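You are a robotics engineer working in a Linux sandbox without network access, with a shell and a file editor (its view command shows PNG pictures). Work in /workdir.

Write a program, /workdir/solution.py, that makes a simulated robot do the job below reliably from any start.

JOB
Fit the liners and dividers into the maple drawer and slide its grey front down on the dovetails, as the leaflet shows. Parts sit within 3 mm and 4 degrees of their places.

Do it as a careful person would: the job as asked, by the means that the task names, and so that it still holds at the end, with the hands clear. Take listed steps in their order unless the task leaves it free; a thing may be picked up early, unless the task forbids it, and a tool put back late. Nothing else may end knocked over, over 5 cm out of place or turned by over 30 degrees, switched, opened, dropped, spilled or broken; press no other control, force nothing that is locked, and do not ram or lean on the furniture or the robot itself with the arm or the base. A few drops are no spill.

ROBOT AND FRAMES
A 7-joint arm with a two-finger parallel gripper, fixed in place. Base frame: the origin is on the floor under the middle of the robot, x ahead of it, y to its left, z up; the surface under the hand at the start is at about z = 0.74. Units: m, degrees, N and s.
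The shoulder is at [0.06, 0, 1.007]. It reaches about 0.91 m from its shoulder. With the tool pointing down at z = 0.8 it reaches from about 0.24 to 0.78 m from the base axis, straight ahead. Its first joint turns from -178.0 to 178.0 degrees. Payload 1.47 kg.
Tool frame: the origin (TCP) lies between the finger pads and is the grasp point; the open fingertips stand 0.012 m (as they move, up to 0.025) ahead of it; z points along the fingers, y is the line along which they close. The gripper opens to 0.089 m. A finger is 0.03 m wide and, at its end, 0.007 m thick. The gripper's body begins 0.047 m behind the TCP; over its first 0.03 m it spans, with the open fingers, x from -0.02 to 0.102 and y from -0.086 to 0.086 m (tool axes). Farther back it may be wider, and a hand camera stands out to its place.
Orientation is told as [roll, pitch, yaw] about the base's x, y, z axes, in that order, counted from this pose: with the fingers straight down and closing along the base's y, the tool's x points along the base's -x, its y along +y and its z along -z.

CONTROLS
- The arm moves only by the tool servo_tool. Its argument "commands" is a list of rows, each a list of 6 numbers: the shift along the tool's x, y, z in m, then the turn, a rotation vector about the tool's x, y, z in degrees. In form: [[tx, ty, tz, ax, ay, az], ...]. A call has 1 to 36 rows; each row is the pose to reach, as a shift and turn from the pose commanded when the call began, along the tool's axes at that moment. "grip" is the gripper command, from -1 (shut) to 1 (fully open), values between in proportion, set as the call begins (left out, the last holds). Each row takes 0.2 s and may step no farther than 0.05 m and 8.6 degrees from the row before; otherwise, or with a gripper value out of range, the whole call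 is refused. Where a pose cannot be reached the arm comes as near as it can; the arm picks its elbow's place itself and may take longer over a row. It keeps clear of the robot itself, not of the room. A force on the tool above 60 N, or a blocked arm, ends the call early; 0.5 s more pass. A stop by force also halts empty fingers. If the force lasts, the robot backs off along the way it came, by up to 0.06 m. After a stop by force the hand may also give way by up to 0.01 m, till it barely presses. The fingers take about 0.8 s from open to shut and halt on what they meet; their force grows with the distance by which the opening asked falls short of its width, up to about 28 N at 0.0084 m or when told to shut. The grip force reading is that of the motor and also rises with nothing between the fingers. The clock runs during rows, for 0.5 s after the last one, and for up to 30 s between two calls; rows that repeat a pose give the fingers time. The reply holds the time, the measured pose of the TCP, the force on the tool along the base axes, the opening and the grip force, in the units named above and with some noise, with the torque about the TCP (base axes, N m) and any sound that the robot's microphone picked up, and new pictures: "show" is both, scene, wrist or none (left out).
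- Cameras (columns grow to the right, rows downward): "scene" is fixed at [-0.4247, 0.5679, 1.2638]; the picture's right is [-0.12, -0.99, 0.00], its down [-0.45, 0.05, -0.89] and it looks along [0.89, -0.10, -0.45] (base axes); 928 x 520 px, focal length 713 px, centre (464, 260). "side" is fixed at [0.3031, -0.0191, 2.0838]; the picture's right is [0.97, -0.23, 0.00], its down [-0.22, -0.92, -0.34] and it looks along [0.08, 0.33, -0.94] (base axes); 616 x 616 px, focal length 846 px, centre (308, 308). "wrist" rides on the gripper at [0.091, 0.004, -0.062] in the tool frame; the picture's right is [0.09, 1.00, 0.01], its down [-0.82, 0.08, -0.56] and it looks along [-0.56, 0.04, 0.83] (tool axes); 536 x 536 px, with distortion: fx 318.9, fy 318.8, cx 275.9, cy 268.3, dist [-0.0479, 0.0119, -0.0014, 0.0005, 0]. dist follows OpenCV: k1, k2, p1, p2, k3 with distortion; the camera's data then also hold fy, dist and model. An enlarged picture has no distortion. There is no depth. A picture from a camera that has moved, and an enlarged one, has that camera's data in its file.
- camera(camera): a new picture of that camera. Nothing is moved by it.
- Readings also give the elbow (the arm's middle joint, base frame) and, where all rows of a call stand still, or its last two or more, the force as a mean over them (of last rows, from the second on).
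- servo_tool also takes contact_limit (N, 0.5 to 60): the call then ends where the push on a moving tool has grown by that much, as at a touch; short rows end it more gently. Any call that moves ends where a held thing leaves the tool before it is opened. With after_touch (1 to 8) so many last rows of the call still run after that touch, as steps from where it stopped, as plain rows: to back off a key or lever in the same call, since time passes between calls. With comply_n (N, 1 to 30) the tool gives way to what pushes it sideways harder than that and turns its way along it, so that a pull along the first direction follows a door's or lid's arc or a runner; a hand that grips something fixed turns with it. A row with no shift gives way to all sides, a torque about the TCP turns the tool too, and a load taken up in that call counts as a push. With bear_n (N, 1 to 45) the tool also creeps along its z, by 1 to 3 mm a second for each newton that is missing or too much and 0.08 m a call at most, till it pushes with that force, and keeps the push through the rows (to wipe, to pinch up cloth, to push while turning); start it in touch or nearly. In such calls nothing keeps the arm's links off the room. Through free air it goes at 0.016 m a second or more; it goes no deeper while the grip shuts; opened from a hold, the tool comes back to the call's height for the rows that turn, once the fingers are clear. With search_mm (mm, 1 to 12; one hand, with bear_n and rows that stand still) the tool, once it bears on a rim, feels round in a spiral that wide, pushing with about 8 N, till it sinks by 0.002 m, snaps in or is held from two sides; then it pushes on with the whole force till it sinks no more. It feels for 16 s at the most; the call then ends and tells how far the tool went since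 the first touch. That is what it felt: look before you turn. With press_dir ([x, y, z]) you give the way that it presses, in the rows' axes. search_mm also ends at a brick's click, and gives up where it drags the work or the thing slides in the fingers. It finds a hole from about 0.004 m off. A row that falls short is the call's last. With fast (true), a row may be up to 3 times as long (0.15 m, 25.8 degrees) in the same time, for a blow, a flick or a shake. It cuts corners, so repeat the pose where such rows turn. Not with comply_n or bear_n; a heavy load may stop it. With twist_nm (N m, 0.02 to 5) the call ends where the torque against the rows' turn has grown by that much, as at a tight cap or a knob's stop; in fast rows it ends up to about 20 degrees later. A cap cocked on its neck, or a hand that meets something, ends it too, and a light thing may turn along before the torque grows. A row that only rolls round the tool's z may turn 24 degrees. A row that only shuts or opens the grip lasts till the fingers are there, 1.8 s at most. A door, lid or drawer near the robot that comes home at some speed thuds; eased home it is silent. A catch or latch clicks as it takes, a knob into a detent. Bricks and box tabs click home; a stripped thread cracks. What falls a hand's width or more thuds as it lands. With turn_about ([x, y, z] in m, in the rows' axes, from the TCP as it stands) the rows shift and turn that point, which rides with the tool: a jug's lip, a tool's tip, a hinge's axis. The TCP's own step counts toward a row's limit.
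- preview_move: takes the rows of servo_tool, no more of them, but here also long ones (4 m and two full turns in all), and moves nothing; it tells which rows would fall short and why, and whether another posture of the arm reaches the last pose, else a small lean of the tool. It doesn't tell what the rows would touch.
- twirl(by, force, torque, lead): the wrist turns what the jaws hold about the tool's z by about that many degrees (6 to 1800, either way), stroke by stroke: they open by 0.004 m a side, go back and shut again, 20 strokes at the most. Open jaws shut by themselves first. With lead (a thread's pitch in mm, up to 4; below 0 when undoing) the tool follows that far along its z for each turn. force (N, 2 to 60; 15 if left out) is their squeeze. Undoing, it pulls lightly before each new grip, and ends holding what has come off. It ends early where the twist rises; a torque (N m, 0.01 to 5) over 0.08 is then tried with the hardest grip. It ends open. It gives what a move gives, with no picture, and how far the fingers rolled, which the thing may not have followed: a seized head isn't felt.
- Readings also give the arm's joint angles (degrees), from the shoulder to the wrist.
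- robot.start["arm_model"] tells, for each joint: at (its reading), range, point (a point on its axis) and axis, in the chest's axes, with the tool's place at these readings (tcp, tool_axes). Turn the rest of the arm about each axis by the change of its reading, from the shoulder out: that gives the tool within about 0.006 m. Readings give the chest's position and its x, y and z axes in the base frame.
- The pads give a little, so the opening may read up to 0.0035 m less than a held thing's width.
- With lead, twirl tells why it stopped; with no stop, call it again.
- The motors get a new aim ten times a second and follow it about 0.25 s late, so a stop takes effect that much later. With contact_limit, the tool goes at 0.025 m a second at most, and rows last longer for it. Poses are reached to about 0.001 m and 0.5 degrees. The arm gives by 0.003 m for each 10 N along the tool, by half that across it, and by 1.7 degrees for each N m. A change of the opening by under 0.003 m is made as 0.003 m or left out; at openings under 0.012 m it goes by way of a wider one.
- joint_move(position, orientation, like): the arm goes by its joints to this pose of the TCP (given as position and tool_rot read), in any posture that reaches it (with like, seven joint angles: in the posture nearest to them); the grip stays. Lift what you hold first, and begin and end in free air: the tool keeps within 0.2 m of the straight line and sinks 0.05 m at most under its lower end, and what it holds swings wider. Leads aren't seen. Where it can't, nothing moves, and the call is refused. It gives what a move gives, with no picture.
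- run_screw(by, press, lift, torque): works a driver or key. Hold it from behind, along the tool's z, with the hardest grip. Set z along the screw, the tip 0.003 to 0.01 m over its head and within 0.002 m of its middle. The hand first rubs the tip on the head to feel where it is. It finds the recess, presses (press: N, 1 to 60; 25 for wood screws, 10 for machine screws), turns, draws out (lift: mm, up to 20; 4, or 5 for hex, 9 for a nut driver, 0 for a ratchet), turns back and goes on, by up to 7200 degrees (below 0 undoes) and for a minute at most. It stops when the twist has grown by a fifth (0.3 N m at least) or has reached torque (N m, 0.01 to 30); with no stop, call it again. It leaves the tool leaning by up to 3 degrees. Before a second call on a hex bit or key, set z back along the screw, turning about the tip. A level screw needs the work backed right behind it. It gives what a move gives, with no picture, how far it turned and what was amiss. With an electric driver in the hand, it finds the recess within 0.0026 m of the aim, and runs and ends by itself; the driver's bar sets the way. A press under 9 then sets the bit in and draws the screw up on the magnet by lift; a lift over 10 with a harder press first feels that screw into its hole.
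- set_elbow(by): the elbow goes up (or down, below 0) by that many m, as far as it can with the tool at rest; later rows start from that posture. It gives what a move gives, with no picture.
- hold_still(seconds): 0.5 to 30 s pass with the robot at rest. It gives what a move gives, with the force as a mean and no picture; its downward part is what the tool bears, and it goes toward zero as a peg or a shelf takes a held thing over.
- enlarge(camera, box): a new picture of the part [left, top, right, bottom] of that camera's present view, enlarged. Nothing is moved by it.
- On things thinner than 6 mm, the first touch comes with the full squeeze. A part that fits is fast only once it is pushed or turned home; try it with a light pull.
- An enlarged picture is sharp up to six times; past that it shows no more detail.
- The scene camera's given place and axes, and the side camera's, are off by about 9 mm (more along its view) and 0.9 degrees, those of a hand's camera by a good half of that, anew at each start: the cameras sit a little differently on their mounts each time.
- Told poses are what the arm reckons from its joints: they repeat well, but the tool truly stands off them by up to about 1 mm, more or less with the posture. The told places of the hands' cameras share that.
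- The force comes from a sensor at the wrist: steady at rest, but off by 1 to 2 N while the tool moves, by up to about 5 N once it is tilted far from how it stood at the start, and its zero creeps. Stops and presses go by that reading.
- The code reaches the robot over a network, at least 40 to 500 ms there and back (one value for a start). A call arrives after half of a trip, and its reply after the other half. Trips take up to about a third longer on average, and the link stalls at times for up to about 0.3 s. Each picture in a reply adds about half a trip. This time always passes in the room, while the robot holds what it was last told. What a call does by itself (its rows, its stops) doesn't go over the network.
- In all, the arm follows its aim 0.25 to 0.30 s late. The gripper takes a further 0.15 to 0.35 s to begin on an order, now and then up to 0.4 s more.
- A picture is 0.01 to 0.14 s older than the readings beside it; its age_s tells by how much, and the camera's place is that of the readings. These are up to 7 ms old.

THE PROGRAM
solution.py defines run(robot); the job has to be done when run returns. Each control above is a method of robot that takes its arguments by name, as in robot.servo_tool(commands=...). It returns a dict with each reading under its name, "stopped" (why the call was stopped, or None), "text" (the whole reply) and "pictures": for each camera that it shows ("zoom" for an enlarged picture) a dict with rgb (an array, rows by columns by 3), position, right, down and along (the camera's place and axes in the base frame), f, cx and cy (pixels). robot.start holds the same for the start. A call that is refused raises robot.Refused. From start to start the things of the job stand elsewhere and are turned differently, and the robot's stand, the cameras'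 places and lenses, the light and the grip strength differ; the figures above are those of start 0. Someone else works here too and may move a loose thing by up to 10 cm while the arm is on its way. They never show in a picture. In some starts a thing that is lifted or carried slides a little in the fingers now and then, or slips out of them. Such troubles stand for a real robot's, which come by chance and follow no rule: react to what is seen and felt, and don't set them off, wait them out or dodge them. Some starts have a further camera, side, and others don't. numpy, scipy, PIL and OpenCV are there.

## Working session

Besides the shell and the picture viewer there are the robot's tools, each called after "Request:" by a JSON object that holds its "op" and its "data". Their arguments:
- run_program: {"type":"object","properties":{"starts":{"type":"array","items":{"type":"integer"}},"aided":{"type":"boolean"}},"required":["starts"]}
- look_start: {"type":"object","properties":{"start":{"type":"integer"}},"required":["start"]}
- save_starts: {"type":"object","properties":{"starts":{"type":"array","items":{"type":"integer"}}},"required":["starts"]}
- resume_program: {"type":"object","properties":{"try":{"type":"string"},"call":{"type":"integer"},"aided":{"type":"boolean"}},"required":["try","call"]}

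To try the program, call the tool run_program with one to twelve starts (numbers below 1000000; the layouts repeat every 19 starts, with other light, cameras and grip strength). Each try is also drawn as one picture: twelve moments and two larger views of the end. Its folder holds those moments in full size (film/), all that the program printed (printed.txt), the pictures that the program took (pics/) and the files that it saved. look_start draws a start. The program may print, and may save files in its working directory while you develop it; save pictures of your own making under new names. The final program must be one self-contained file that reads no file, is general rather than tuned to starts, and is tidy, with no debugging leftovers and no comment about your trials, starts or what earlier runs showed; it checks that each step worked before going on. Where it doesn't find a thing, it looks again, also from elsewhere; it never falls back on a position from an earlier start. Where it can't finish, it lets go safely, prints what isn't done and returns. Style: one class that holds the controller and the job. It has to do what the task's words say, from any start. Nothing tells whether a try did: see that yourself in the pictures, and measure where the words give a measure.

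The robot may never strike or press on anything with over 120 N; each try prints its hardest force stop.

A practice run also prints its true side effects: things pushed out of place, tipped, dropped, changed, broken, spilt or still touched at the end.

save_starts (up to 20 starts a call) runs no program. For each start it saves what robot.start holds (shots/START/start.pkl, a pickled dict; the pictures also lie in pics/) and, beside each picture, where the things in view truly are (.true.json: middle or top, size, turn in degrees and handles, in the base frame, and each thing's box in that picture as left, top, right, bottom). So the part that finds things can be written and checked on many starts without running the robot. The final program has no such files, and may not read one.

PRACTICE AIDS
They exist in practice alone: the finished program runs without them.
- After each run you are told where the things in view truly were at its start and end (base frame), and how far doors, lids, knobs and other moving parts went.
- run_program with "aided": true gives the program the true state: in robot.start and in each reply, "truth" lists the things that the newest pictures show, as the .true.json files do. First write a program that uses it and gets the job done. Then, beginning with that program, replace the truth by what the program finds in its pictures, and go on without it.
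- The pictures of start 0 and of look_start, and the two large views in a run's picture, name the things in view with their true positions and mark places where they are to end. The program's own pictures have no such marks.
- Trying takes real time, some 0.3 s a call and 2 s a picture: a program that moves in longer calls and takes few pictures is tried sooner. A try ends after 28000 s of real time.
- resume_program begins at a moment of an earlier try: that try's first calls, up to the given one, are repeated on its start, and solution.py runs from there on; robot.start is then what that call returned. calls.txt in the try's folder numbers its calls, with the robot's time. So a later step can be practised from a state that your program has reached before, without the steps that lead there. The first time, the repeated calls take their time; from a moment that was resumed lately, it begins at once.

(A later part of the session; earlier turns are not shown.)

```bash
cd /workdir; cat dev/p5_stray.py
```

```text
    # Finding a part that has gone astray

    def place(self, part):
        """A part's pose, whether it is loose or fitted."""
        return part.pose if part.seat is None else self.shell @ part.seat

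    def cells(self, points):
        """Where points lie on a height map."""
        return (points[..., :2] - self.bench[:2, 3]) / MAP_CELL + MAP_SIZE / 2

    def above(self, heights, points):
        """How far points lie above a height map."""
        x, y = np.moveaxis((self.cells(points) + 0.5).astype(int).clip(0, MAP_SIZE - 1), -1, 0)
        return points[..., 2] - heights[y, x]

    def slot(self, part):
        """The frame on the floor of a part's slot, in the middle of its rack."""
        boards = [other.home for other in self.parts if other.kind in BOARDS]
        mates = sorted((inv(part.home) @ boards)[:, :2, 3], key=lambda mate: abs(mate[1]))
        middle = np.median([x for x, _ in mates[:4]])
        return part.home @ shift(middle, 0, -2 * self.half(part.kind)[2])

    def relief(self):
        """A height map of the table, the shell, the racks and the parts whose places are known."""
        handle = self.place(self.parts[-1]) @ shift(0, *(self.scale * np.array(HANDLE[1:])))
        blocks = [(self.shell, block) for block in SHELL_BLOCKS]
        blocks.append((handle, (0, HANDLE[0], 0, 8, 5)))
        for part in self.parts:
            slot, (length, thickness, _) = self.slot(part), SIZES[part.kind]
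            blocks += [(slot, block) for block in RACK_BLOCKS.get(part.kind, RACK_BLOCKS["board"])]
            if not part.astray:
                blocks.append((self.place(part), (0, length / 2, 0, thickness / 2, 0)))
        tops = []
        for frame, (x0, x1, y0, y1, z) in blocks:
            corners = self.scale * np.array([(x0, y0, z), (x1, y0, z), (x1, y1, z), (x0, y1, z)])
            tops += [apply(frame, corners * (u, v, 1)) for u, v in product((1, -1), repeat=2)]
        table = self.shell[2, 3] - SHELL_HEIGHT * self.scale
        heights = np.full((MAP_SIZE, MAP_SIZE), table, np.float32)
        for top in sorted(tops, key=lambda top: top[0, 2]):
            cv2.fillConvexPoly(heights, np.round(self.cells(top)).astype(np.int32), top[0, 2])
        return heights

    def horizon(self, heights, eye):
        """The map of the lowest heights that are in sight of a place and clear of known things."""
        heights = cv2.dilate(heights, np.ones((3, 3))) + 2
        lowest = heights
        for share in np.arange(0.01, 0.3, 0.01):
            matrix = np.c_[(1 - share) * np.eye(2), share * self.cells(eye)]
            nearer = cv2.warpAffine(heights, matrix, heights.shape, flags=cv2.WARP_INVERSE_MAP)
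            lowest = np.maximum(lowest, (nearer - share * eye[2]) / (1 - share))
        return lowest.astype(np.float32)

    def known_edges(self, shot):
        """The pieces of edge that the shell and the parts in known places may show in a shot."""
        parts = [(part.kind, self.place(part)) for part in self.parts if not part.astray]
        bodies = [(self.shell, prism(rim_edges(), HEIGHT + SUNK))]
        bodies += [(pose, prism(outline(kind), SIZES[kind][2])) for kind, pose in parts]
        pieces = np.concatenate([apply(pose, chop(edges, 16, 0) * self.scale)
                                 for pose, edges in bodies])
        return pieces[~self.screened(shot, pieces.mean(axis=1), parts, -1)]

    @staticmethod
    def straight_edges(shot, grey):
        """The ends of the clear straight edges in a picture, the longest first.

        A grey thing may differ from the wood round it in hue alone.
        """
        red, _, blue = cv2.split(255 * (np.nan_to_num(shot.image) / 255) ** 0.6)
        layers = [red, blue] + grey * [cv2.GaussianBlur(4 * (red - blue) + 40, (5, 5), 0.8)]
        detector = cv2.createLineSegmentDetector(cv2.LSD_REFINE_STD, 0.8, 0.8, 0.8)
        found = [detector.detect(np.uint8(layer.clip(0, 255)))[0] for layer in layers]
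        found = [lines.reshape(-1, 2, 2) for lines in found if lines is not None]
        ends = np.concatenate([[np.eye(2)]] + found)
        along = ends[:, 1:] - ends[:, :1]
        length = norm(along[:, 0], axis=1)
        spots = ends[:, :1] + np.linspace(0, 1, 9)[:, None] * along
        across = 2 * along[..., ::-1] * (1, -1) / length[:, None, None]
        left, right = (cv2.remap(shot.image, np.float32(spots + side), None, cv2.INTER_LINEAR) + 20
                       for side in (across, -across))
        steps = np.log(left.mean(axis=1) / right.mean(axis=1))
        contrast = np.maximum(np.abs(steps).max(axis=1), grey * np.ptp(steps, axis=1))
        x, y = ends.mean(axis=1).astype(int).clip(0, shot.size - 1).T
        clear = shot.valid[y, x] & (contrast > CONTRAST) & (length > 7)
        return ends[clear][np.argsort(-length[clear])]

    def sketch(self, shot, heights, kind):
        """Adds to a shot what it can see, its straight edges, and the distance to unknown ones."""
        shot.camera = shot.told @ self.correction
        shot.horizon = self.horizon(heights, shot.camera[:3, 3])
        finite = np.uint8(np.isfinite(shot.image[..., 0]))
        shot.valid = cv2.erode(finite, np.ones((7, 7)), borderValue=0) > 0
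        ends = self.straight_edges(shot, kind == "front")
        known = pixels(shot, apply(inv(shot.camera), self.known_edges(shot)))
        pixel = (shot.camera[2, 3] - self.shell[2, 3]) / shot.focal[0]
        found, shot.known = np.zeros((2, DIRECTIONS, *shot.valid.shape), np.uint8)
        for layers, lines, width in ((found, ends, 1), (shot.known, known, int(2 / pixel) + 1)):
            for (a, b), k in product(lines, (0, 1)):
                layer = layers[int(heading(b - a) % 180 * DIRECTIONS / 180 + k) % DIRECTIONS]
                cv2.line(layer, *np.round([a, b]).astype(int).tolist(), 1, width)
        shot.gaps = np.float16([pixel * cv2.distanceTransform(layer, cv2.DIST_L2, 3).clip(0, 99)
                                for layer in np.uint8(found <= shot.known)])
        shot.lines = rays_through(shot, ends[:400]) @ shot.camera[:3, :3].T

    def support(self, shots, pieces, blur, facing=lambda eye: 1.0):
        """In what share of the sketched shots each piece of edge shows, and in what it should."""
        middle, along = pieces.mean(axis=-2), unit(pieces[..., 1, :] - pieces[..., 0, :])
        total, count = 0.0, 0.0
        for shot in shots:
            eye, ends = shot.camera[:3, 3], pixels(shot, apply(inv(shot.camera), pieces))
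            x, y = np.moveaxis((ends.mean(axis=-2) + 0.5).astype(int).clip(0, shot.size - 1), -1, 0)
            angle = heading(np.moveaxis(ends[..., 1, :] - ends[..., 0, :], -1, 0))
            spot = np.round(angle * DIRECTIONS / 180).astype(int) % DIRECTIONS, y, x
            broadside = np.minimum(3 * (1 - (along * unit(middle - eye)).sum(axis=-1) ** 2), 1)
            in_sight = self.above(shot.horizon, middle) > 0
            due = facing(eye) * broadside * in_sight * (1 - 0.7 * shot.known[spot])
            closeness = np.exp(-0.5 * (np.float32(shot.gaps[spot]) / blur) ** 2)
            total = total + due * shot.valid[y, x] * closeness
            count = count + due * np.maximum(shot.valid[y, x], 0.2)
        return total / len(shots), count / len(shots)

    def strange_lines(self, shots, longest):
        """Straight edges in space that belong to nothing known, the clearest first."""
        lines, span = [np.empty((0, 2, 3))], SHELL_HEIGHT + 5 + self.headroom
        for a, b in combinations(shots, 2):
            eye, normals = a.camera[:3, 3], np.cross(b.lines[:, 0], b.lines[:, 1])
            depth = (normals @ (b.camera[:3, 3] - eye)) / (a.lines @ normals.T + 1e-12)
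            ends = eye + np.moveaxis(depth, 2, 0)[..., None] * a.lines
            length = norm(ends[:, :, 1] - ends[:, :, 0], axis=-1)
            sight = ends.mean(axis=2) - b.camera[:3, 3]
            between = (np.cross(b.lines[:, :1], sight) * np.cross(sight, b.lines[:, 1:])).sum(-1)
            low = (np.abs(ends[..., 2] - self.shell[2, 3]) < span).all(axis=-1)
            lines.append(ends[(between > 0) & low & (length > 20) & (length < longest + 5)])
        lines = np.concatenate(lines)
        lines = lines[self.off_leaflet(lines.mean(axis=1)) > 3]
        along = lines[:, 1:] - lines[:, :1]
        points = lines[:, :1] + np.linspace(0, 1, 7)[:, None] * along
        total, count = self.support(shots, np.stack([points[:, :-1], points[:, 1:]], axis=2), 0.8)
        scores = total.sum(axis=1) / (count.sum(axis=1) + 2) * norm(along[:, 0], axis=1) ** 0.1
        return lines[best_apart(scores, lines.mean(axis=1), 6, 60)]

    def evidence(self, shots, kind, poses, pieces, blur):
        """The support for pieces of a part's edges at each pose of its middle, and their places."""
        middle = pieces.mean(axis=1)
        outward = np.sign(middle) * (np.abs(middle) > self.half(kind) - 0.01)
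        turns, places = poses[:, :3, :3], poses[:, None, :3, 3]

        def facing(eye):
            """An edge between two faces that are both in sight counts for less."""
            faces = (((eye - places) @ turns - middle) * outward > 0).sum(axis=-1)
            return np.array([0, 1, 0.4])[faces]

        placed = pieces.reshape(-1, 3) @ turns.transpose(0, 2, 1) + places
        placed = placed.reshape(len(poses), -1, 2, 3)
        return *self.support(shots, placed, blur, facing), placed.mean(axis=2)

    def rate(self, shots, heights, kind, poses, blur):
        """How well the shots bear out all four sides of a part, for each pose of its middle."""
        pieces, half = wire_frame(kind) * self.scale, self.half(kind)
        total, count, points = self.evidence(shots, kind, poses, pieces, blur)
        rims = np.transpose([way * pieces[..., axis].mean(axis=1) > half[axis] - 0.01
                             for axis, way in product((0, 2), (1, -1))])
        rims = rims / rims.sum(axis=0)
        shares = (total @ rims + 0.05) / (count @ rims + 0.1)
        clear = self.above(heights, points)
        buried = ((clear < -3) | (self.off_leaflet(points) < -4)).mean(axis=1)
        afloat = np.clip(clear.min(axis=1) - (28 if kind == "front" else 6), 0, 20)
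        return np.exp(np.log(shares).mean(axis=1)) - 2 * buried - 0.02 * afloat

    def polish(self, shots, heights, kind, pose, blurs):
        """Improves a pose of a part's middle, round by round.  Gives its rating and the pose."""
        rng, length = np.random.default_rng(0), SIZES[kind][0]
        spread = np.diag([length / 40, 0.6, 0.6, 2, 80 / length, 80 / length]) ** 2 * blurs[0] ** 2
        for blur in blurs:
            steps = rng.multivariate_normal(np.zeros(6), spread, 100)
            poses = pose @ np.array([twist(step) for step in steps])
            best = steps[np.argsort(-self.rate(shots, heights, kind, poses, blur))[:12]]
            pose, spread = pose @ twist(best.mean(axis=0)), (spread + best.T @ best / len(best)) / 2
        return self.rate(shots, heights, kind, pose[None], blurs[-1])[0], pose

    def poses_along(self, kind, a, b):
        """Poses of a part's middle at which one of its long edges runs through two points."""
        (x, y, z), length = self.half(kind), norm(b - a)
        slope = np.degrees(np.arcsin((a - b)[2] / length))
        frame = shift(*(a + b) / 2) @ turn(z=heading(b - a)) @ turn(y=slope)
        rolls = [turn(x=roll) @ shift(0, side, z) for roll in range(0, 360, 6) for side in (y, -y)]
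        slides = np.linspace(-1, 1, 3 + int((2 * x - length) / 25)) * (x - length / 2)
        return np.concatenate([frame @ shift(slide) @ rolls for slide in slides])

    def darkness(self, shots, pose):
        """How dark the front's marks look against the paint beside them, with its middle here."""
        total = 0.0
        for shot, (mark, normal), side in product(shots, MARKS, (1, -1)):
            points = self.scale * np.add(mark, [(0, 0, 0), (15, 0, 0)]) * (side, 1, 1)
            dark, plain = np.log(self.colours(shot, apply(pose, points)).mean(axis=1) + 20)
            facing = unit(apply(inv(pose), shot.camera[:3, 3]) - points[0]) @ normal
            total += np.nan_to_num(plain - dark) * np.clip(facing, 0, 0.3)
        return total / len(shots)

    def spot(self, shots, kind):
        """The likeliest poses of a stray part's middle, with their ratings, the best first."""
        heights = self.relief()
        for shot in shots:
            self.sketch(shot, heights, kind)
        heights, guesses = cv2.erode(heights, np.ones((5, 5))), []
        for a, b in self.strange_lines(shots, 2 * self.half(kind)[0]):
            poses = self.poses_along(kind, a, b)
            scores = self.rate(shots, heights, kind, poses, 2.0)
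            guesses.append((scores.max(), poses[scores.argmax()]))
        rough, fine = np.geomspace(2.5, 0.8, 12), np.geomspace(2, 0.8, 20)
        guesses = [self.polish(shots, heights, kind, pose, rough)
                   for _, pose in ranked(guesses)[:20]]
        quarters = (0, 90) if kind == "short divider" else (0,)
        guesses += [self.polish(shots, heights, kind, pose @ turn(y=quarter), fine)
                    for _, pose in ranked(guesses)[:3] for quarter in quarters]
        if kind == "front":
            flips = turn(), turn(x=180), turn(y=180), turn(z=180)
            guesses = [(score - 0.15 + self.darkness(shots, pose @ flip) / 2, pose @ flip)
                       for (score, pose), flip in product(guesses, flips)]
        return ranked(guesses)

    def right_way_up(self, shots, kind, pose):
        """The pose of a divider's middle, turned over if its notches show on the wrong edge."""
        if kind not in NOTCHES:
            return pose
        places, edge = NOTCHES[kind]
        _, y, z = self.half(kind) * (1, 1, edge)
        cuts = self.scale * np.add.outer(places, (-GROOVE / 2, GROOVE / 2)).ravel()
        cheek = [(y, 0), (y, z), (-y, z), (-y, 0)]
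        lines = np.concatenate([sides(cheek, x)[:3, :, [2, 0, 1]] for x in cuts])
        poses = np.array([pose, pose @ turn(x=180)])
        total, count, _ = self.evidence(shots, kind, poses, chop(lines, 12, 1), 1.0)
        print(' way up', (total - 0.4 * count).sum(axis=1))  # DBG
        return poses[(total - 0.4 * count).sum(axis=1).argmax()]

    def examine(self, kind, pose):
        """Looks closely from all round at a part with its middle here.  Gives rating and pose."""
        (x, _, z), spots = self.half(kind), np.multiply(AROUND, (1, SIZES[kind][2] / HEIGHT, 1))
        shots = self.views(level(pose), spots, (x + 25, z + 26))[1::2]
        score, pose = (self.spot(shots, kind) + [(0.0, pose)])[0]
        print(' examine', round(score, 2), untwist(inv(self.bench) @ pose), 'call', self.robot.n)  # DBG
        return score, self.right_way_up(shots, kind, pose)

    def hunt(self, kind):
        """Searches outward from where a part was last.  Yields likely poses of its middle."""
        first, doubtful = (inv(self.bench) @ self.last_seen)[:2, 3], []
        others = product((-90, 90), range(-450, 451, 180))
< truncated lines 248-287 >
...iddle at which it can be set down: upright, on its end, and flat."""
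        x, y, z = self.half(part.kind)
        short, bridges = part.kind == "short divider", self.bridges(part)
        posts, post_height = ((0,), 0) if short else ((-62, 62), POST)
        slots = [slot @ turn(z=way) for slot in self.free_slots(part)[:4]
                 for way in range(0, 360, 45 if short else 180)]
        beds = [slot @ shift(z=post_height * self.scale) for slot in slots]
        beds += [bridge @ shift(slide) for bridge in bridges for slide in (-25, 25)]
        upright = [floor @ shift(z=z) @ turn(x=tip) for floor in slots + bridges
                   for tip in ((0,) if part.kind in NOTCHES else (0, 180))]
        on_end = [slot @ shift(at * self.scale, 0, x) @ turn(y=tip)
                  for slot, at, tip in product(slots, posts, (90, -90))]
        flat = [bed @ shift(z=y) @ turn(x=tip) for bed in beds for tip in (90, -90)]
        return upright, on_end, flat

    def front_stands(self, part):
        """Like stands, for the front: upright, face up, and upside down."""
        (_, y, z), bridges = self.half(part.kind), self.bridges(part)
        floors = [self.slot(part) @ turn(z=way) for way in (0, 180)] + bridges
        upright = [floor @ shift(z=z) for floor in floors]
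        face_up = [bridge @ shift(z=y) @ turn(x=-90) for bridge in bridges]
        return upright, face_up, [pose @ turn(x=180) for pose in upright]

    def has_room(self, heights, tool, opening):
        """Whether the hand, opened this far, is clear of all that is known on its way to a pose."""
        points = hand(round(opening))
        return all(self.above(heights, apply(tool @ shift(z=-back), points)).min() > 0
                   for back in (0, BACK / 2, BACK))

    def in_reach(self, tool):
        """Whether the arm can come down to a pose in one posture.  Its elbow may bend far."""
        poses = tool, shift(z=60) @ tool @ shift(z=-BACK), self.overhead(tool, HIGH)
        joints, awkward = zip(*(self.posture(pose, easy_bend=158) for pose in poses))
        return (max(awkward) < 40 and awkward[0] < 15 and np.ptp(joints, axis=0).max() < 130
                and all(self.leaflet_gap(pose) > 0 for pose in poses))

    def hold_costs(self, kind, spots, facing):
        """How poor a hold is at each spot on a part: too little pad on it, or the hand's body."""
        pad = list(product(np.arange(-14, 15, 2.0), [0], np.arange(-14, 22.1, 1.5)))
        touching = (np.abs(spots[:, None] + apply(facing, pad)) < self.half(kind)).all(axis=2)
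        costs = 1000 / (3.0 * touching.sum(axis=1) + 1)
        wood = (wire_frame(kind).reshape(-1, 3) * self.scale - spots[:, None]) @ facing[:3, :3]
        for low, high in np.array(BODY_BOXES):
            costs += 100 * ((wood > low - 8) & (wood < high + 8)).all(axis=2).any(axis=1)
        return costs

    def holds(self, heights, kind, middle, play):
        """Yields ways to take a part here: cost, the tool's pose on its middle, and the width held.

        The fingers must have room when they are open by play more than that width.
        """
        frames = turn(), turn(x=90), turn(y=90) @ turn(x=90)
        for frame, angle, way in product(frames, range(0, 360, 15), (0, 180)):
            facing = frame @ turn(y=angle) @ turn(z=way)
            (x, y, z), lean = np.abs(self.half(kind) @ frame[:3, :3]), tilt(middle @ facing)
            if 2 * y > 60 or lean > 56 or not self.in_reach(middle @ facing):
                continue
            for along in np.linspace(-x, x, 7 + int(x / 10)):
                tips = apply(frame, [(along, 0, deep) for deep in np.arange(-z - 12, z + 12)])
                spots = tips - 22 * facing[:3, 2]
                costs = self.hold_costs(kind, spots, facing) + (along / 25) ** 2 + (lean / 25) ** 2
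                for k in np.argsort(costs)[:np.sum(costs < 35)]:
                    hold = shift(*spots[k]) @ facing
                    if self.has_room(heights, middle @ hold, 2 * y + play):
                        yield costs[k], hold, 2 * y
                        break

    def front_holds(self, heights, kind, middle, play):
        """Like holds, for the heavy front: by its handle's ends, or midway along an edge."""
        (_, y, z), (reach, out, _) = self.half(kind), self.scale * np.array(HANDLE)
        tips = [(shift(y=out) @ turn(x=angle) @ turn(z=90) @ shift(z=10), 2 * reach)
                for angle in range(-135, -44, 15)]
        tips += [(turn(x=edge) @ shift(z=26 - z) @ turn(y=angle), 2 * y)
                 for edge, angle in product((0, 180), (0, -20, 20))]
        for (tip, width), way in product(tips, (0, 180)):
            hold = tip @ turn(z=way) @ shift(z=-FINGERTIP)
            lean = tilt(middle @ hold)
            if lean < 75 and self.has_room(heights, middle @ hold, width + play):
                yield (lean / 25) ** 2, hold, width

    def transfers(self, heights, kind, middle, goals, play):
        """Yields where a part can be carried, with hold and width: easy and low goals first."""
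        holds = self.front_holds if kind == "front" else self.holds
        options = [(cost + (tilt(goal @ hold) / 25) ** 2 + goal[2, 3] / 5, k, hold, width)
                   for cost, hold, width in holds(heights, kind, middle, play)
                   for k, goal in enumerate(goals) if tilt(goal @ hold) < 80]
        served = set()
        for _, k, hold, width in sorted(options, key=lambda option: option[0]):
            if (k not in served and self.has_room(heights, shift(z=-4) @ goals[k] @ hold, width + 8)
                    and self.in_reach(goals[k] @ hold) and self.in_reach(middle @ hold)):
                served.add(k)
                yield goals[k], hold, width

    def plans(self, heights, kind, middle, stages, play=6):
        """Yields lists of transfers that take a part to a goal of each stage in turn."""
        for first in islice(self.transfers(heights, kind, middle, stages[0], play), 12):
            for rest in self.plans(heights, kind, first[0], stages[1:]) if stages[1:] else [[]]:
                yield [first] + rest

    def plan_rescue(self, heights, part, middle, play=6):
        """The fewest transfers that stand a part upright, or none at all."""
        upright, near, far = self.front_stands(part) if part.kind == "front" else self.stands(part)
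        for stages in [upright], [near, upright], [far, upright], [far, near, upright]:
            for plan in self.plans(heights, part.kind, middle, stages, play):
                return plan
        return []

    def drags(self, heights, kind, middle):
        """Yields the shifts that are open to a fallen part, short and edgewise ones first."""
        wood = apply(middle, wire_frame(kind) * self.scale)
        ground = cv2.erode(heights, np.ones((7, 7)))
        lowest = min(self.above(ground, wood).min(), 0) - 3
        bounds = np.maximum(np.abs(apply(inv(self.bench), middle[:3, 3])) + 1, (110, 350, 0))
        ways = [(level(middle) @ turn(z=way))[:3, 0] for way in range(0, 360, 45)]
        drags = [length * way for length in (20, 45, 75, 110) for way in ways]
        drags.sort(key=lambda drag: norm(drag) + 150 * abs(unit(drag) @ middle[:3, 1]))
        for drag in drags:
            swept = np.array([wood + share * drag for share in np.linspace(0, 1, 20)])
            end = apply(inv(self.bench), middle[:3, 3] + drag)
            if (self.above(ground, swept).min() > lowest and (np.abs(end) < bounds).all()
                    and self.off_leaflet(wood + drag).min() > 0):
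                yield drag

    def touchdown(self, heights, kind, middle, drag):
        """A pose of the shut fingers on a part, near its middle, with room all along a shift."""
        wood = apply(middle, list(product(*(np.linspace(-h, h, int(h)) for h in self.half(kind)))))
        frame = shift(*middle[:3, 3]) @ turn(z=heading(drag))
        rolls = [turn(z=roll) @ TOOL_DOWN for roll in (0, 180, 90, 270)]
        rolls = [roll for roll in rolls if self.in_reach(shift(z=FINGERTIP) @ frame @ roll)]
        spots = sorted(product(range(0, 81, 8), range(-21, 22, 3)), key=norm)
        for spot, roll in product(spots, rolls):
            tool = frame @ shift(*spot) @ roll
            x, y, z = apply(inv(tool), wood).T
            under = z[(np.abs(x) < 11) & (np.abs(y) < 3)]
            if len(under):
                tool = tool @ shift(z=under.min() + 2 - FINGERTIP)
                path = [shift(*(share * drag)) @ tool for share in np.linspace(0, 1, 9)]
                if (all(self.has_room(heights, pose, 0) for pose in path)
                        and self.in_reach(tool) and self.in_reach(path[-1])):
                    return tool
        return None

    def stroke(self, tool, drag):
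        """Bears lightly on a part with the shut fingers, at this pose, and draws it along."""
        print(' nudge', (drag @ self.bench[:3, :3])[:2].round(), 'call', self.robot.n)  # DBG
        self.travel(shift(z=40) @ tool, HIGH, grip=-0.97)
        zero, strokes = self.poise(self.aim), max(int(norm(drag) / 15), 1)
        stride = shift(*(drag / strokes))
        for _ in range(strokes):
            if not (self.lower(tool[2, 3] - 6, zero, 4, 1.5)
                    and self.move(stride @ self.aim, step=3, rest=0, contact_limit=8)):
                break
        print(' stroked', self.reply['stopped'], self.wrench - zero, self.tool[2, 3] - tool[2, 3])  # DBG
        self.last_seen = self.tool
        self.move(shift(z=50) @ self.aim)

    def nudge(self, heights, part, middle):
        """Draws a part to where the fingers can get round it.  Tells whether it found a way."""
        for drag in self.drags(heights, part.kind, middle):
            tool = self.touchdown(heights, part.kind, middle, drag)
            if tool is not None and self.plan_rescue(heights, part, shift(*drag) @ middle):
                self.stroke(tool, drag)
                return True
        return False

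    def straighten(self, part, top):
        """Draws the top of a leaning part back over its slot.  Tells whether the hand had room."""
        x, _, z = self.half(part.kind)
        drag = -1.1 * (inv(part.pose) @ top)[1, 3] * part.pose[:3, 1]
        for along in (0, 0.7 * x, -0.7 * x):
            tool = self.touchdown(self.relief(), part.kind, top @ shift(along, 0, -z), drag)
            if tool is not None:
                self.stroke(tool, drag)
                return True
        return False

    def reach_for(self, heights, tool, width):
        """Takes the open fingers round a fallen part.  Where they are stopped, they draw back."""
        play = next((gap for gap in (36, 20, 12) if self.has_room(heights, tool, width + gap)), 6)
        back = tool @ shift(z=-BACK)
        self.travel(shift(z=40) @ back, HIGH, grip=grip(width + play))
        if self.move(back, step=4, rest=0, contact_limit=8):
            zero = self.poise(back)
            for _ in range(5):
                if (self.move(tool, step=2.5, rest=0, contact_limit=3)
                        or norm((self.feel(self.aim) - zero)[:3]) > 1.5):
                    break
        print(' approach', round(tilt(tool)), play, round(width), 'short', round(norm((self.aim - tool)[:3, 3]), 1), self.joints, 'call', self.robot.n)  # DBG
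        if norm((self.aim - tool)[:3, 3]) > 4:
            self.move(self.aim @ shift(z=-BACK))
            return False
        if not np.allclose(self.aim, tool):
            self.feel(self.aim @ shift(z=-1.5))
        return True

    def carry(self, kind, middle, goal):
        """Carries the held part from one pose of its middle to another, or else back."""
        wood = wire_frame(kind) * self.scale
        height = max(norm(apply(self.held, wood), axis=-1).max() + 70, LOW + 20)
        self.move(shift(z=55) @ self.aim, step=4)
        try:
            self.set_down(goal, height)
            middle = goal
        finally:
            if self.held is not None:
                self.set_down(middle, height)
            self.headroom = max(apply(middle, wood)[..., 2].max() - self.shell[2, 3] - 50, 0.0)
            self.rise(HIGH)

    def stand_up(self, part, middle):
        """Stands a fallen part upright, or draws it into the open.  Tells whether it could."""
        heights = cv2.dilate(self.relief(), np.ones((3, 3))) + 0.5
        plan = (self.plan_rescue(heights, part, middle)
                or self.plan_rescue(heights, part, middle, play=-2))
        for goal, hold, width in plan:
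            if not self.reach_for(heights, middle @ hold, width):
                break
            self.clasp(middle, width, SIZES[part.kind])
            self.carry(part.kind, middle, goal)
            middle = goal
            if goal is plan[-1][0]:
                part.pose = level(goal) @ shift(z=self.half(part.kind)[2])
                return True
        return self.nudge(heights, part, middle)

    def match(self, shots, part, lean):
        """How clearly the shots show a part in its slot at this lean, and its pose there."""
        (half, _, z), edges = self.half(part.kind), outline(part.kind)
        ways = (0,) if part.kind == "front" else (0, 180)
        turns = np.add.outer(ways, np.linspace(-1, 1, 7) * np.degrees(1.5 / half)).ravel()
        frame = part.pose @ shift(z=-2 * z) @ turn(x=lean) @ shift(z=2 * z)
        score, pose, _ = self.search(shots, edges, frame, (40, z / 5 if lean else 3), turns, 0.5)[0]
        pose, agree = self.refine(shots, edges, pose, (2, 2, 2, 0, 0, 2), (1.5, 1.0))
        print(' locate', lean, untwist(inv(part.pose) @ pose)[[0, 1, 2, 5]], round(score, 2), round(agree, 2))  # DBG
        drift = (pose - frame)[2, 3]
        return score + agree * (abs(drift) < 15), shift(z=-drift) @ pose

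    def locate(self, part, leans=(SLOT_LEAN, -SLOT_LEAN)):
        """Looks whether a part stands about where it was, rights it if it leans, and notes it."""
        away = self.crowded(part.pose)
        spots = [(way * 35, way * 10 - 15 * away if away else way * 30, 220) for way in (1, -1)]
        shots = self.views(part.pose, spots, (self.half(part.kind)[0] + 35, 25))
        score, pose = self.match(shots, part, 0)
        if score > 1.35:
            part.pose, part.astray = pose, False
            return True
        for score, pose in ranked(self.match(shots, part, lean) for lean in leans):
            if score > 1.15 and self.straighten(part, pose):
                return self.locate(part, ())
        return False

    def retrieve(self, part):
        """Finds a part that has gone astray and, if it has fallen, stands it up again."""
        for _ in range(6):
            if self.locate(part):
                return
            self.set_grip(THICK)
            if not any(self.stand_up(part, middle) for middle in self.hunt(part.kind)):
                break
            self.watch_shell()
        raise LookupError(f"the {part.kind} has fallen and could not be stood up again")
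```

```bash
cd /workdir; sed -n 244,290p dev/p5_stray.py; cat dev/p6_run.py
```

```text
    def hunt(self, kind):
        """Searches outward from where a part was last.  Yields likely poses of its middle."""
        first, doubtful = (inv(self.bench) @ self.last_seen)[:2, 3], []
        others = product((-90, 90), range(-450, 451, 180))
        for x, y in [first] + sorted(others, key=lambda spot: norm(spot - first)):
            guesses = self.spot(self.views(self.bench @ shift(x, y, -20), AROUND, (125, 125)), kind)
            guesses = [guess for guess in guesses if guess[0] > 0.45]
            places = np.array([pose[:3, 3] for _, pose in guesses])
            for k in best_apart(np.array([score for score, _ in guesses]), places, 40, 2):
                print(' guess', (round(x), round(y)), round(guesses[k][0], 2), untwist(inv(self.bench) @ guesses[k][1]))  # DBG
                score, pose = self.examine(kind, guesses[k][1])
                if score > 0.65:
                    yield pose
                elif score > 0.56:
                    doubtful.append((score, pose))
        for _, pose in ranked(doubtful)[:4]:
            yield pose

    # Standing a stray part up again

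    def free_slots(self, part):
        """The empty slots in which the hand has room, the nearest to a part's own first."""
        slots = [self.slot(other) for other in self.parts
                 if other.kind in BOARDS and (other is part or other.seat is not None)]
        loose = [other.pose for other in self.parts if other is not part and other.seat is None]
        slots = [slot for slot in slots if not self.crowded(slot)
                 and all(abs((inv(slot) @ pose)[1, 3]) > 15 for pose in loose)]
        return sorted(slots, key=lambda slot: norm((slot - part.home)[:3, 3]))

    def bridges(self, part):
        """Frames on the shell in which a part that is due next may rest.  Boards span a corner."""
        if part.kind == "short divider" or part.kind != self.steps_left()[0][0]:
            return []
        if part.kind == "front":
            frames = [self.shell @ turn(z=way) for way in range(0, 360, 45)]
        else:
            corners = self.scale * np.array(rectangle(SHELL_X - 34, SHELL_Y - 34))
            frames = [self.shell @ shift(x, y) @ turn(z=way + 45 * np.sign(x * y))
                      for (x, y), way in product(corners, (90, -90))]
        area = lattice(self.half(part.kind)[0] + 25, 25)
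        return [frame for frame in frames if self.off_leaflet(apply(frame, area)).min() > 0]

    def stands(self, part):
        """Poses of a part's middle at which it can be set down: upright, on its end, and flat."""
        x, y, z = self.half(part.kind)
        short, bridges = part.kind == "short divider", self.bridges(part)
        posts, post_height = ((0,), 0) if short else ((-62, 62), POST)

    # The job

    def planned_seat(self, step):
        """The pose in the shell's frame that a step of the leaflet gives its part."""
        kind, x, y, yaw = step
        top = SIZES["front"][2] - SHELL_HEIGHT if kind == "front" else -SUNK
        return shift(*(self.scale * np.array([x, y, top]))) @ turn(z=yaw)

    def steps_left(self):
        return [step for step in STEPS if all(part.step != step for part in self.fitted())]

    def clearance(self, pose, edges):
        """How far an outline at this pose stays from the boards' racks and from the leaflet."""
        points = apply(pose, chop(edges, 5, 0)[:, 0] * self.scale)
        plate = self.scale * np.array(RACK_BLOCKS["board"][0])[[1, 3]]
        gaps = [(np.abs(apply(inv(self.slot(part)), points)[:, :2]) - plate).max(axis=1).min()
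                for part in self.parts if part.kind in BOARDS]
        return min(*gaps, 4 - apply(inv(self.leaflet), points)[:, 0].max())

    def wall_hold(self):
        """A tool pose on the middle of one of the shell's walls."""
        heights = cv2.dilate(self.relief(), np.ones((3, 3)))
        walls = [self.shell @ turn(z=side) @ shift(0, (out - WALL / 2) * self.scale)
                 for side, out in zip(range(0, 360, 90), 2 * (SHELL_Y, SHELL_X))]

        def cost(tool):
            return self.posture(tool)[1] + 1000 * (not self.has_room(heights, tool, WALL + 10))
        return min((wall @ turn(z=way) @ TOOL_DOWN for wall in walls for way in (0, 180)), key=cost)

    def make_room(self):
        """Slides the empty shell a little if the front would come down on a rack."""
        def room(shell):
            return self.clearance(shell @ self.planned_seat(STEPS[-1]), outline("front"))

        def merit(offset):
            shell = self.shell @ offset
            gap = min(room(shell), self.clearance(shell, rim_edges()) + 3, 8)
            return 5 * gap - norm(untwist(offset) * (1, 1, 1, 3, 3, 3))

        print('room', room(self.shell))  # DBG
        if room(self.shell) > 2.5:
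            return
        steps = product(range(-20, 21, 4), repeat=3)
        offset = max((shift(x, y) @ turn(z=yaw / 2) for x, y, yaw in steps), key=merit)
        tool = self.wall_hold()
        print(' slide', untwist(offset), untwist(inv(self.bench) @ tool)[:3])  # DBG
        self.travel(shift(z=45) @ tool, grip=grip(WALL + 10))
        self.lower(tool[2, 3], self.poise(self.aim), 2, 3)
        self.clasp(self.shell, WALL * self.scale, (2 * SHELL_X, 2 * SHELL_Y, SHELL_HEIGHT))
        self.shell = self.shell @ offset
        self.move(self.shell @ inv(self.held), step=1, rest=0, contact_limit=12)
        print(' slid', self.reply['stopped'], self.wrench)  # DBG
        self.let_go()
        self.watch_shell()

    def assemble(self):
        """Works through the leaflet.  After a setback, it tidies up and starts the step afresh."""
        setbacks, part = 0, None
        while steps := self.steps_left():
            try:
                if self.held is not None:
                    self.put_back(part)
                if setbacks:
                    self.inspect()
                for part in self.parts:
                    if part.astray:
                        self.retrieve(part)
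                if not self.fitted():
                    self.make_room()
                part, hold, planned = self.choose(steps[0][0], self.planned_seat(steps[0]))
                part.step = steps[0]
                self.install(part, hold, planned)
                self.confirm([part] if steps[1:] else self.parts)
                setbacks = 0
            except RuntimeError as error:
                print(' SETBACK', sys.exc_info()[1], apply(inv(self.bench), self.tool[:3, 3]), self.reply['time'], 'call', self.robot.n)  # DBG
                setbacks += 1
                if setbacks == 8:
                    raise
                print(f"Starting over with the {steps[0][0]}: {error}.")

    def retire(self):
        """Sets down whatever is still held, and takes the hand clear."""
        if self.held is not None:
            self.lower(self.shell[2, 3] - SHELL_HEIGHT * self.scale, self.feel(self.aim), 3.5, 3)
            self.let_go()
        if self.shell is not None:
            self.rise()

    def run(self):
        """Does the job, or as much of it as it can, and says what is left."""
        try:
            self.survey()
            self.assemble()
        except (RuntimeError, LookupError, ValueError, cv2.error, self.robot.Refused) as error:
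            print(traceback.format_exc()[-600:])  # DBG
            print(f"Stopped: {error}.")
            print("Not fitted:", ", ".join(step[0] for step in self.steps_left()))
        with suppress(RuntimeError, self.robot.Refused):
            self.retire()
```

```bash
cd /workdir; cat dev/p4_job.py
```

```text
    # Going about

    def plumb(self, tool):
        """A tool pose turned to point straight down, the shortest way that the wrist allows."""
        axis = np.cross(tool[2, :3], [0, 0, 1])
        down = tool @ turn(*(axis * tilt(tool) / max(norm(axis), 1e-9)))
        before, after = (self.posture(pose)[0][6] for pose in (tool, down))
        roll = before + wrap(after - before)
        return down @ turn(z=np.clip(roll, -168, 168) - roll)

    def overhead(self, pose, height):
        """The pose at a height above the rim, moved toward easier reach if need be.

        High up, where its load has room to swing, the tool points straight down.
        """
        pose = self.plumb(pose) if height > LOW else pose
        pose = shift(z=self.shell[2, 3] + height - pose[2, 3]) @ pose
        outward = unit(np.r_[pose[:2, 3], 0])
        step = shift(*(8 * np.sign(520 - pose[:3, 3] @ outward) * outward))
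        for _ in range(12):
            if self.posture(pose)[1] < 40:
                break
            pose = step @ pose
        return pose

    def lifted(self, pose):
        """The pose straight above at which the hand and a board in it are clear of the kit."""
        return shift(z=max(self.shell[2, 3] + 85 - pose[2, 3], 0)) @ pose

    def rise(self, height=LOW):
        """Goes up to a carrying height."""
        if self.aim[2, 3] < self.shell[2, 3] + height - 5:
            self.move(self.lifted(self.aim), self.overhead(self.aim, height))

    def travel(self, pose, height=LOW, **options):
        """Goes over, at a carrying height, to a pose that lies above the kit, or nearly there."""
        height = max(height, LOW + self.headroom)
        self.rise(height)
        if self.swing(self.overhead(pose, height)):
            if not (self.move(self.lifted(pose), pose, **options) or self.reply["stopped"]):
                self.move(pose)
            if not self.reply["stopped"] and norm((self.aim - pose)[:3, 3]) < 20:
                return
        raise RuntimeError("the arm could not get there")

    def feel(self, pose):
        """Goes to a nearby pose and gives the force and torque at rest there."""
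        self.rows([pose], rest=2)
        return self.wrench

    def poise(self, pose):
        """Like feel, in free air, where the tool must stand at its aim."""
        self.feel(pose)
        if norm((self.tool - pose)[:3, 3]) > 1.6:
            self.aim = self.tool
            self.feel(pose)
        return self.wrench

    def lower(self, floor, zero, limit, pace):
        """Sinks to a height, or till the tool bears more than limit, and tells whether it does."""
        creep = 0
        for _ in range(80):
            if self.aim[2, 3] < floor + 0.01:
                return False
            if creep:
                self.feel(shift(z=-0.4) @ self.aim)
                creep -= 1
            else:
                below = shift(z=-min(self.aim[2, 3] - floor, 30 * pace)) @ self.aim
                creep = 0 if self.move(below, step=pace, rest=0, contact_limit=limit) else 4
            print('     z %.1f' % (self.tool[2, 3] - floor), creep, (self.wrench - zero)[:3] @ self.tool[:3, :3], (self.wrench - zero)[3:] @ self.tool[:3, :3])  # DBG
            if self.wrench[2] - zero[2] > 0.8 * limit:
                return True
        raise RuntimeError("the arm could not get down there")

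    # Watching the drawer

    def fitted(self):
        return [part for part in self.parts if part.seat is not None]

    @staticmethod
    def free_edges(part):
        """The edges of a fitted part that neither a wall nor another part abuts."""
        edges = outline(part.kind)
        middle = edges.mean(axis=1)
        free = (np.abs(middle[:, 0]) < SIZES[part.kind][0] / 2 - 1) | (part.kind == "front")
        return edges[free & ((middle[:, 1] > 0) | ("liner" not in part.kind))]

    def drawer_edges(self):
        """The edges of the rim and of the fitted parts, in the shell's frame at scale 1."""
        edges = [apply(part.seat, self.free_edges(part) * self.scale) / self.scale
                 for part in self.fitted()]
        return np.concatenate([rim_edges()] + edges)

    def watch_shell(self):
        """Measures where the shell stands, looking farther if it was moved.  Gives the shots.

        A fallen front may hide much of the rim.
        """
        rim, hidden = rim_edges(), 0.25 * self.parts[-1].astray
        for height in (380, 450, None):
            shots = self.views(self.shell, [(0, 0, 250)], (133, 127))
            shell, agree = self.refine(shots, rim, self.shell, (3, 3, 0, 0, 0, 2), (4, 2, 1.2))
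            print('inspect', untwist(inv(self.shell) @ shell)[[0, 1, 5]], round(agree, 2))  # DBG
            if agree > 0.75 - hidden:
                self.shell = shell
                return shots
            if height:
                shots = shots[:1] + self.views(self.shell, [(0, 0, height)], (240, 230))[:1]
                pose = self.search(shots, rim, self.shell, 130, np.arange(-42, 43, 2), 2.0)[0][1]
                self.shell = self.search(shots, rim, pose, 16, np.arange(-2, 2.1, 0.5), 1.0)[0][1]
        raise RuntimeError("the shell was not seen where it had been")

    def inspect(self):
        """Measures where the fitted parts stand in the shell, and notes which are in place."""
        shots = self.watch_shell()
        for part in self.fitted():
            pose, agree = self.refine(shots, self.free_edges(part), self.shell @ part.seat,
                                      (1, 1, 0, 0, 0, 0.5))
            part.seat = inv(self.shell) @ pose
            offset = untwist(inv(part.planned) @ part.seat)
            part.in_place = agree > 0.88 and np.abs(offset).max() < 1.8
            print('   ', part.kind, offset[[0, 1, 5]], round(agree, 2))  # DBG

    def seat_for(self, kind, planned):
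        """The planned seat, moved as the parts have moved whose grooves hold it."""
        crossings = []
        for part in self.fitted():
            other = inv(planned) @ part.planned
            reach = self.half(kind)[0] + THICK, self.half(part.kind)[0]
            if abs(other[1, 0]) > 0.9 and (np.abs(other[:2, 3]) < reach).all():
                point = [other[0, 3], 0, 0]
                moved = apply(inv(planned) @ part.seat @ inv(other), point) - point
                crossings.append((point[0], *moved[:2]))
        if not crossings:
            return planned
        at, along, across = np.transpose(crossings)
        slope = np.polyfit(at, across, 1)[0]
        x, y = ((values.max() + values.min()) / 2 for values in (along, across - slope * at))
        return planned @ shift(x, y) @ turn(z=np.degrees(slope))

    # Taking a part

    def crowded(self, pose):
        """On which side of a board (1, -1 or 0 for none) the tall front leaves the hand no room."""
        x, y, _ = (inv(pose) @ self.parts[-1].pose)[:3, 3]
        return int(np.sign(y)) if 10 < abs(y) < 65 and abs(x) < 190 else 0

    def choose(self, kind, seat):
        """A loose part of this kind, the tool's pose on it, and its seat the better way round.

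        One that stands on the shell comes first, and one beside the front last.
        """
        offset = LANE / 2 * self.scale if kind == "cross divider" else 0
        flips = (0, 180) if kind in ("cross divider", "short divider") else (0,)
        seats, options = [seat @ turn(z=flip) for flip in flips], []
        for part in self.parts:
            if part.kind != kind or part.seat is not None:
                continue
            crowded, perched = abs(self.crowded(part.pose)), (part.pose - part.home)[2, 3] > 20
            depth, leans = (11, (0,)) if crowded else (28, (0, 10, 20))
            for way, goal, lean in product((0, 180), seats, leans):
                hold = (turn(z=way) @ TOOL_DOWN @ shift(offset, 0, depth / 2) @ turn(y=lean)
                        @ shift(z=depth / 2 - FINGERTIP))
                ends = part.pose @ hold, self.shell @ goal @ hold
                poses = [shift(z=up) @ pose for pose in ends for up in (0, 80)]
                cost = sum(self.posture(pose)[1] for pose in poses + [self.lookout(part, hold)])
                options.append((cost + 2 * lean + 1000 * (crowded - perched), part, hold, goal))
        return min(options, key=lambda option: option[0])[1:]

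    def lookout(self, part, hold):
        """A tool pose much like the hold, with the camera close above an end of the part."""
        half, bearing = self.half(part.kind)[0], heading((part.pose @ hold)[:3, 0])
        end, options = np.sign(hold[0, 0]) * (half - 10) if half > 50 else 0, []
        for side, lean in product((1, -1), (18, 12, 6)):
            pose = self.viewpoint(apply(part.pose, [side * end, 0, 140]), bearing, lean)
            cost = self.posture(pose)[1] - lean / 2 - 5 * side
            options.append((cost + 100 * (self.leaflet_gap(pose) < SPARE), pose))
        return min(options, key=lambda option: option[0])[1]

    def sight(self, part, hold):
        """Measures from close by where along its slot a part stands."""
        half, flank, _ = self.half(part.kind)
        self.travel(self.lookout(part, hold), grip=grip(2 * flank + 8))
        shot = self.snap()
        eye = (inv(part.pose) @ shot.told)[0, 3]
        ends = np.array([[(x, y - 1.6, 0), (x, y + 1.6, 0)] for x in (-half, half)
                         for y in (-2.4, -0.8, 0.8, 2.4) if abs(x - eye) < 50])
        pose, agree = self.refine([shot], outline(part.kind), part.pose, (0, 2, 0, 0, 0, 1))
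        y = untwist(inv(part.pose) @ pose)[[1, 5]]  # DBG
        pose, found = self.refine([shot], ends / self.scale, pose, (2, 0, 0, 0, 0, 0), (2.5, 1.2))
        print(' end 0', untwist(inv(part.pose) @ pose)[0].round(2), round(found, 2), 'y', y, round(agree, 2))  # DBG
        if agree < 0.4 or found < 0.3:
            raise RuntimeError("it no longer stood where it had been seen")
        return part.pose @ shift((inv(part.pose) @ pose)[0, 3])

    def pick(self, part, hold):
        """Lifts a part out of its slot.  One beside the front is first tipped away from it."""
        part.astray, self.last_seen = True, part.pose
        pose = upright = self.sight(part, hold)
        self.move(shift(z=45) @ pose @ hold)
        zero, side = self.poise(self.aim), self.crowded(pose)
        if side:
            pose = upright @ shift(y=-side) @ turn(x=8 * side)
            self.move(shift(z=18) @ pose @ hold)
            self.move(shift(z=7) @ pose @ hold, step=1.5, rest=0, contact_limit=5)
            pose = upright @ shift(y=-5 * side) @ turn(x=8 * side)
            self.move(shift(z=7) @ pose @ hold, step=1)
        if self.lower((pose @ hold)[2, 3], zero, 2, 0.5 if side else 3):
            self.feel(shift(z=1.5) @ self.aim)
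        self.clasp(pose, 2 * self.half(part.kind)[1], SIZES[part.kind])
        print(' shut', self.opening, self.reply['grasp_force'], self.wrench - zero, untwist(self.held @ hold)[:3])  # DBG
        drawn, lifted = pose @ shift(z=25), upright @ shift(0, -9 * side, 55)
        self.move(drawn @ inv(self.held), lifted @ inv(self.held), step=4)

    def clasp(self, pose, width, size):
        """Shuts the fingers on a part that has this pose, this width between them and this size."""
        self.rows([self.aim], rest=3, grip=-1)
        if abs(self.opening - width) > 3:
            print(' clasp', self.opening, width)  # DBG
            self.let_go()
            raise RuntimeError("the fingers did not get hold of it")
        x, _, z = (inv(self.aim) @ self.tool)[:3, 3]
        self.held = shift(-x, 0, -z) @ inv(self.aim) @ pose
        self.width, self.size = self.opening, size

    def let_go(self):
        """Opens the fingers a little and draws them back."""
        self.held, self.last_seen = None, self.tool
        self.set_grip(self.opening + 6)
        self.move(self.aim @ shift(z=-BACK), step=12)

    def set_down(self, pose, height=LOW):
        """Stands the held part at a pose.  If it lands on a post, it feels aside for the slot."""
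        tool = pose @ inv(self.held)
        self.travel(shift(z=60) @ tool, height)
        zero = self.poise(self.aim)
        self.lower(tool[2, 3] - 8, zero, 3.5, 1.5)
        for aside in (2, -2, 4, -4, 6, -6, 0):
            up = self.tool[2, 3] - tool[2, 3]
            if abs(up - POST) > 6:
                break
            print(' on a post', round(up, 1), aside, self.wrench - zero)  # DBG
            beside = shift(*(aside * pose[:2, 1]), up + 3) @ tool
            self.rows(2 * [shift(z=4) @ self.aim] + [beside])
            self.lower(tool[2, 3] - 8, zero, 3.5, 1.5)
        print(' set down', (self.tool - tool)[:3, 3])  # DBG
        self.let_go()
        self.move(shift(z=50) @ self.aim)

    def put_back(self, part):
        """Stands the held part in its slot, or in another if the hand has no room there."""
        if self.crowded(part.pose):
            top = shift(z=2 * self.half(part.kind)[2]) @ inv(self.held)
            tools = [slot @ turn(z=way) @ top for slot in self.free_slots(part) for way in (0, 180)]
            part.pose = self.easiest(tools) @ self.held
        self.set_down(part.pose)

    # Fitting a part

    def square_up(self, seat):
        """Presses a divider that is held off its middle onto the others, so that it is level."""
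        rest = self.shell @ shift(0, -18, HEIGHT * self.scale) @ seat @ inv(self.held)
        self.travel(shift(z=32) @ rest)
        self.lower(rest[2, 3] - 5, self.poise(self.aim), 7, 1.5)
        print(' square', self.tool[2, 3] - rest[2, 3], self.wrench)  # DBG
        self.move(shift(z=28) @ rest)

    def align(self, part):
        """The shell's pose as the camera sees it from the arm's present posture."""
        shot = self.snap()
        screens = [(part.kind, shift(z=-slid) @ shot.tool @ self.held) for slid in (0, 20)]
        shell, agree = self.refine([shot], self.drawer_edges(), self.shell, (2, 2, 0, 0, 0, 1),
                                   (3.0, 2.0, 1.2), screens)
        print(' align', untwist(inv(self.shell) @ shell)[[0, 1, 2, 5]], round(agree, 2), self.opening)  # DBG
        if agree < 0.7:
            raise RuntimeError("the shell no longer stood where it had been seen")
        return shell

    def bring(self, part, seat, entry):
        """Takes the held part above its seat.  Gives the seat's pose as it is seen from there."""
        aside = {"front": 0, "short divider": 0, "cross divider": 10}.get(part.kind, 32)
        above = self.shell @ seat @ shift(aside * np.sign(self.held[0, 0]), 0, entry + 28)
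        if part.kind == "cross divider":
            self.square_up(seat)
            self.move(above @ inv(self.held))
        else:
            self.travel(above @ inv(self.held))
        return self.align(part) @ seat

    @staticmethod
    def passes(kind, offsets, at):
        """The chance that a part clears its gap at this share of its half length.

        An offset says how far it is off the gap: along, across, and at its ends by its skew.
        """
        along, across, skew = np.moveaxis(offsets, -1, 0)
        along = along * np.sign(at) if abs(at) > 0.7 and kind in BOARDS else np.abs(along)
        return expit((0.8 - along) / 0.15) * expit((0.7 - np.abs(across + at * skew)) / 0.15)

    def insert(self, part, seat):
        """Lowers the held part into its seat and lets go.  Tells whether it was felt to go home.

        Where it catches, the likeliest place of the gap that is not yet ruled out is tried next.
        """
        kind, half = part.kind, self.half(part.kind)[0]
        entry = {"front": SHELL_HEIGHT, "side liner": HEIGHT + SUNK}.get(kind, HEIGHT) * self.scale
        pace = 0.8 if kind == "cross divider" else 1.5
        frame = self.bring(part, seat, entry)

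        def tool(up, along=0.0, across=0.0, skew=0.0):
            pose = frame @ shift(along, across, up) @ turn(z=np.degrees(skew / half))
            return pose @ inv(self.held)

        zero = self.poise(tool(entry + 26))
        rng = np.random.default_rng(0)
        gaps = rng.normal(size=(3000, 3)) * (1.3, 1, half / 250)
        gaps *= rng.choice([0.4, 0.4, 1.0], (len(gaps), 1))
        belief = np.ones(len(gaps))
        for _ in range(20 if kind == "front" else 10):
            bears = (self.lower(tool(entry - 7)[2, 3], zero, 0.9, 0.6)
                     or self.lower(tool(-5)[2, 3], zero, 2.5, pace))
            x, y, up, _, _, yaw = untwist(inv(frame) @ self.tool @ self.held)
            print('  try %.2f %.2f %.2f up %.1f' % (x, y, yaw, up), bears, self.opening)  # DBG
            if up < 20:
                self.let_go()
                return bears and up < 1.5
            load = self.wrench - zero
            lever = 1000 * (load[3:] @ frame[:3, 1]) / max(load[2], 0.1)
            caught_at = np.clip((inv(self.held)[0, 3] - lever) / half, -1, 1)
            belief *= 1 - 0.95 * self.passes(kind, (x, y, np.radians(yaw) * half) - gaps, caught_at)
            trials = gaps[rng.choice(len(gaps), 150, p=belief / belief.sum()), None]
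            chances = self.passes(kind, trials - gaps, -1) * self.passes(kind, trials - gaps, 1)
            best = trials[np.argmax(chances @ belief), 0]
            self.rows(2 * [shift(z=3) @ self.aim] + [tool(up + 2.5, *best)])
        raise RuntimeError("it would not go in")

    def push_home(self, seat):
        """Slides a standing liner against its wall with the fingers' edges, low down."""
        foot = self.shell @ seat @ shift(0, THICK / 2 * self.scale, -HEIGHT * self.scale)
        face = foot @ shift(0, 16, FINGERTIP - 1)
        home = self.easiest([face @ turn(z=way) @ TOOL_DOWN for way in (90, -90)])

        def tool(gap):
            return shift(*(gap * face[:3, 1])) @ home

        self.travel(shift(z=80) @ tool(26), grip=grip(60))
        if not self.move(tool(26), step=4, rest=0, contact_limit=6):
            raise RuntimeError("something lay in the fingers' way")
        self.move(tool(2), tool(0), tool(-1.5), step=2)
        self.move(tool(8), step=4)

    def press_home(self, part, seat):
        """Presses with shut fingers where a part's top belongs.  Tells whether it is there."""
        x = LANE / 2 * self.scale if part.kind == "cross divider" else 0
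        top = self.shell @ seat @ shift(x, 5 if "liner" in part.kind else 0)
        tool = self.easiest([top @ shift(z=FINGERTIP) @ turn(z=way) @ TOOL_DOWN
                             for way in (0, 180)])
        self.travel(shift(z=70) @ tool, grip=-0.97)
        zero = self.poise(self.aim)
        if self.lower(tool[2, 3] - 5, zero, 1.5, 1.5) and self.tool[2, 3] < tool[2, 3] + 22:
            self.lower(tool[2, 3] - 6, zero, 7, 0.6)
        print(' press', self.tool[2, 3] - tool[2, 3], self.wrench - zero)  # DBG
        return -2.5 < self.tool[2, 3] - tool[2, 3] < 1.5

    def install(self, part, hold, planned):
        """Takes a part from its rack to its seat."""
        seat, liner = self.seat_for(part.kind, planned), "liner" in part.kind
        print('==', part.kind, untwist(inv(planned) @ seat)[[0, 1, 5]], 'from', untwist(inv(self.bench) @ part.pose)[[0, 1, 2, 5]], 't', self.reply['time'])  # DBG
        self.pick(part, hold)
        try:
            down = self.insert(part, seat @ shift(y=19 * liner))
        except RuntimeError:
            over_seat = norm((self.tool - self.shell @ seat)[:2, 3]) < 45
            if self.held is not None or not over_seat:
                raise
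            down = False
        if liner:
            self.push_home(planned)
        if not (down or self.press_home(part, seat)):
            raise RuntimeError("it did not sit down in its seat")
        part.seat, part.planned, part.astray = seat, planned, False

    def confirm(self, parts):
        """Checks that these parts sit in their places: by sight, and if in doubt, by touch."""
        self.inspect()
        for part in [part for part in parts if not part.in_place]:
            liner = "liner" in part.kind
            if liner:
                self.push_home(part.planned)
            if not self.press_home(part, part.planned):
                part.seat, part.astray, self.last_seen = None, True, self.tool
                raise RuntimeError(f"the {part.kind} was not in its seat")
            if liner:
                self.inspect()
```

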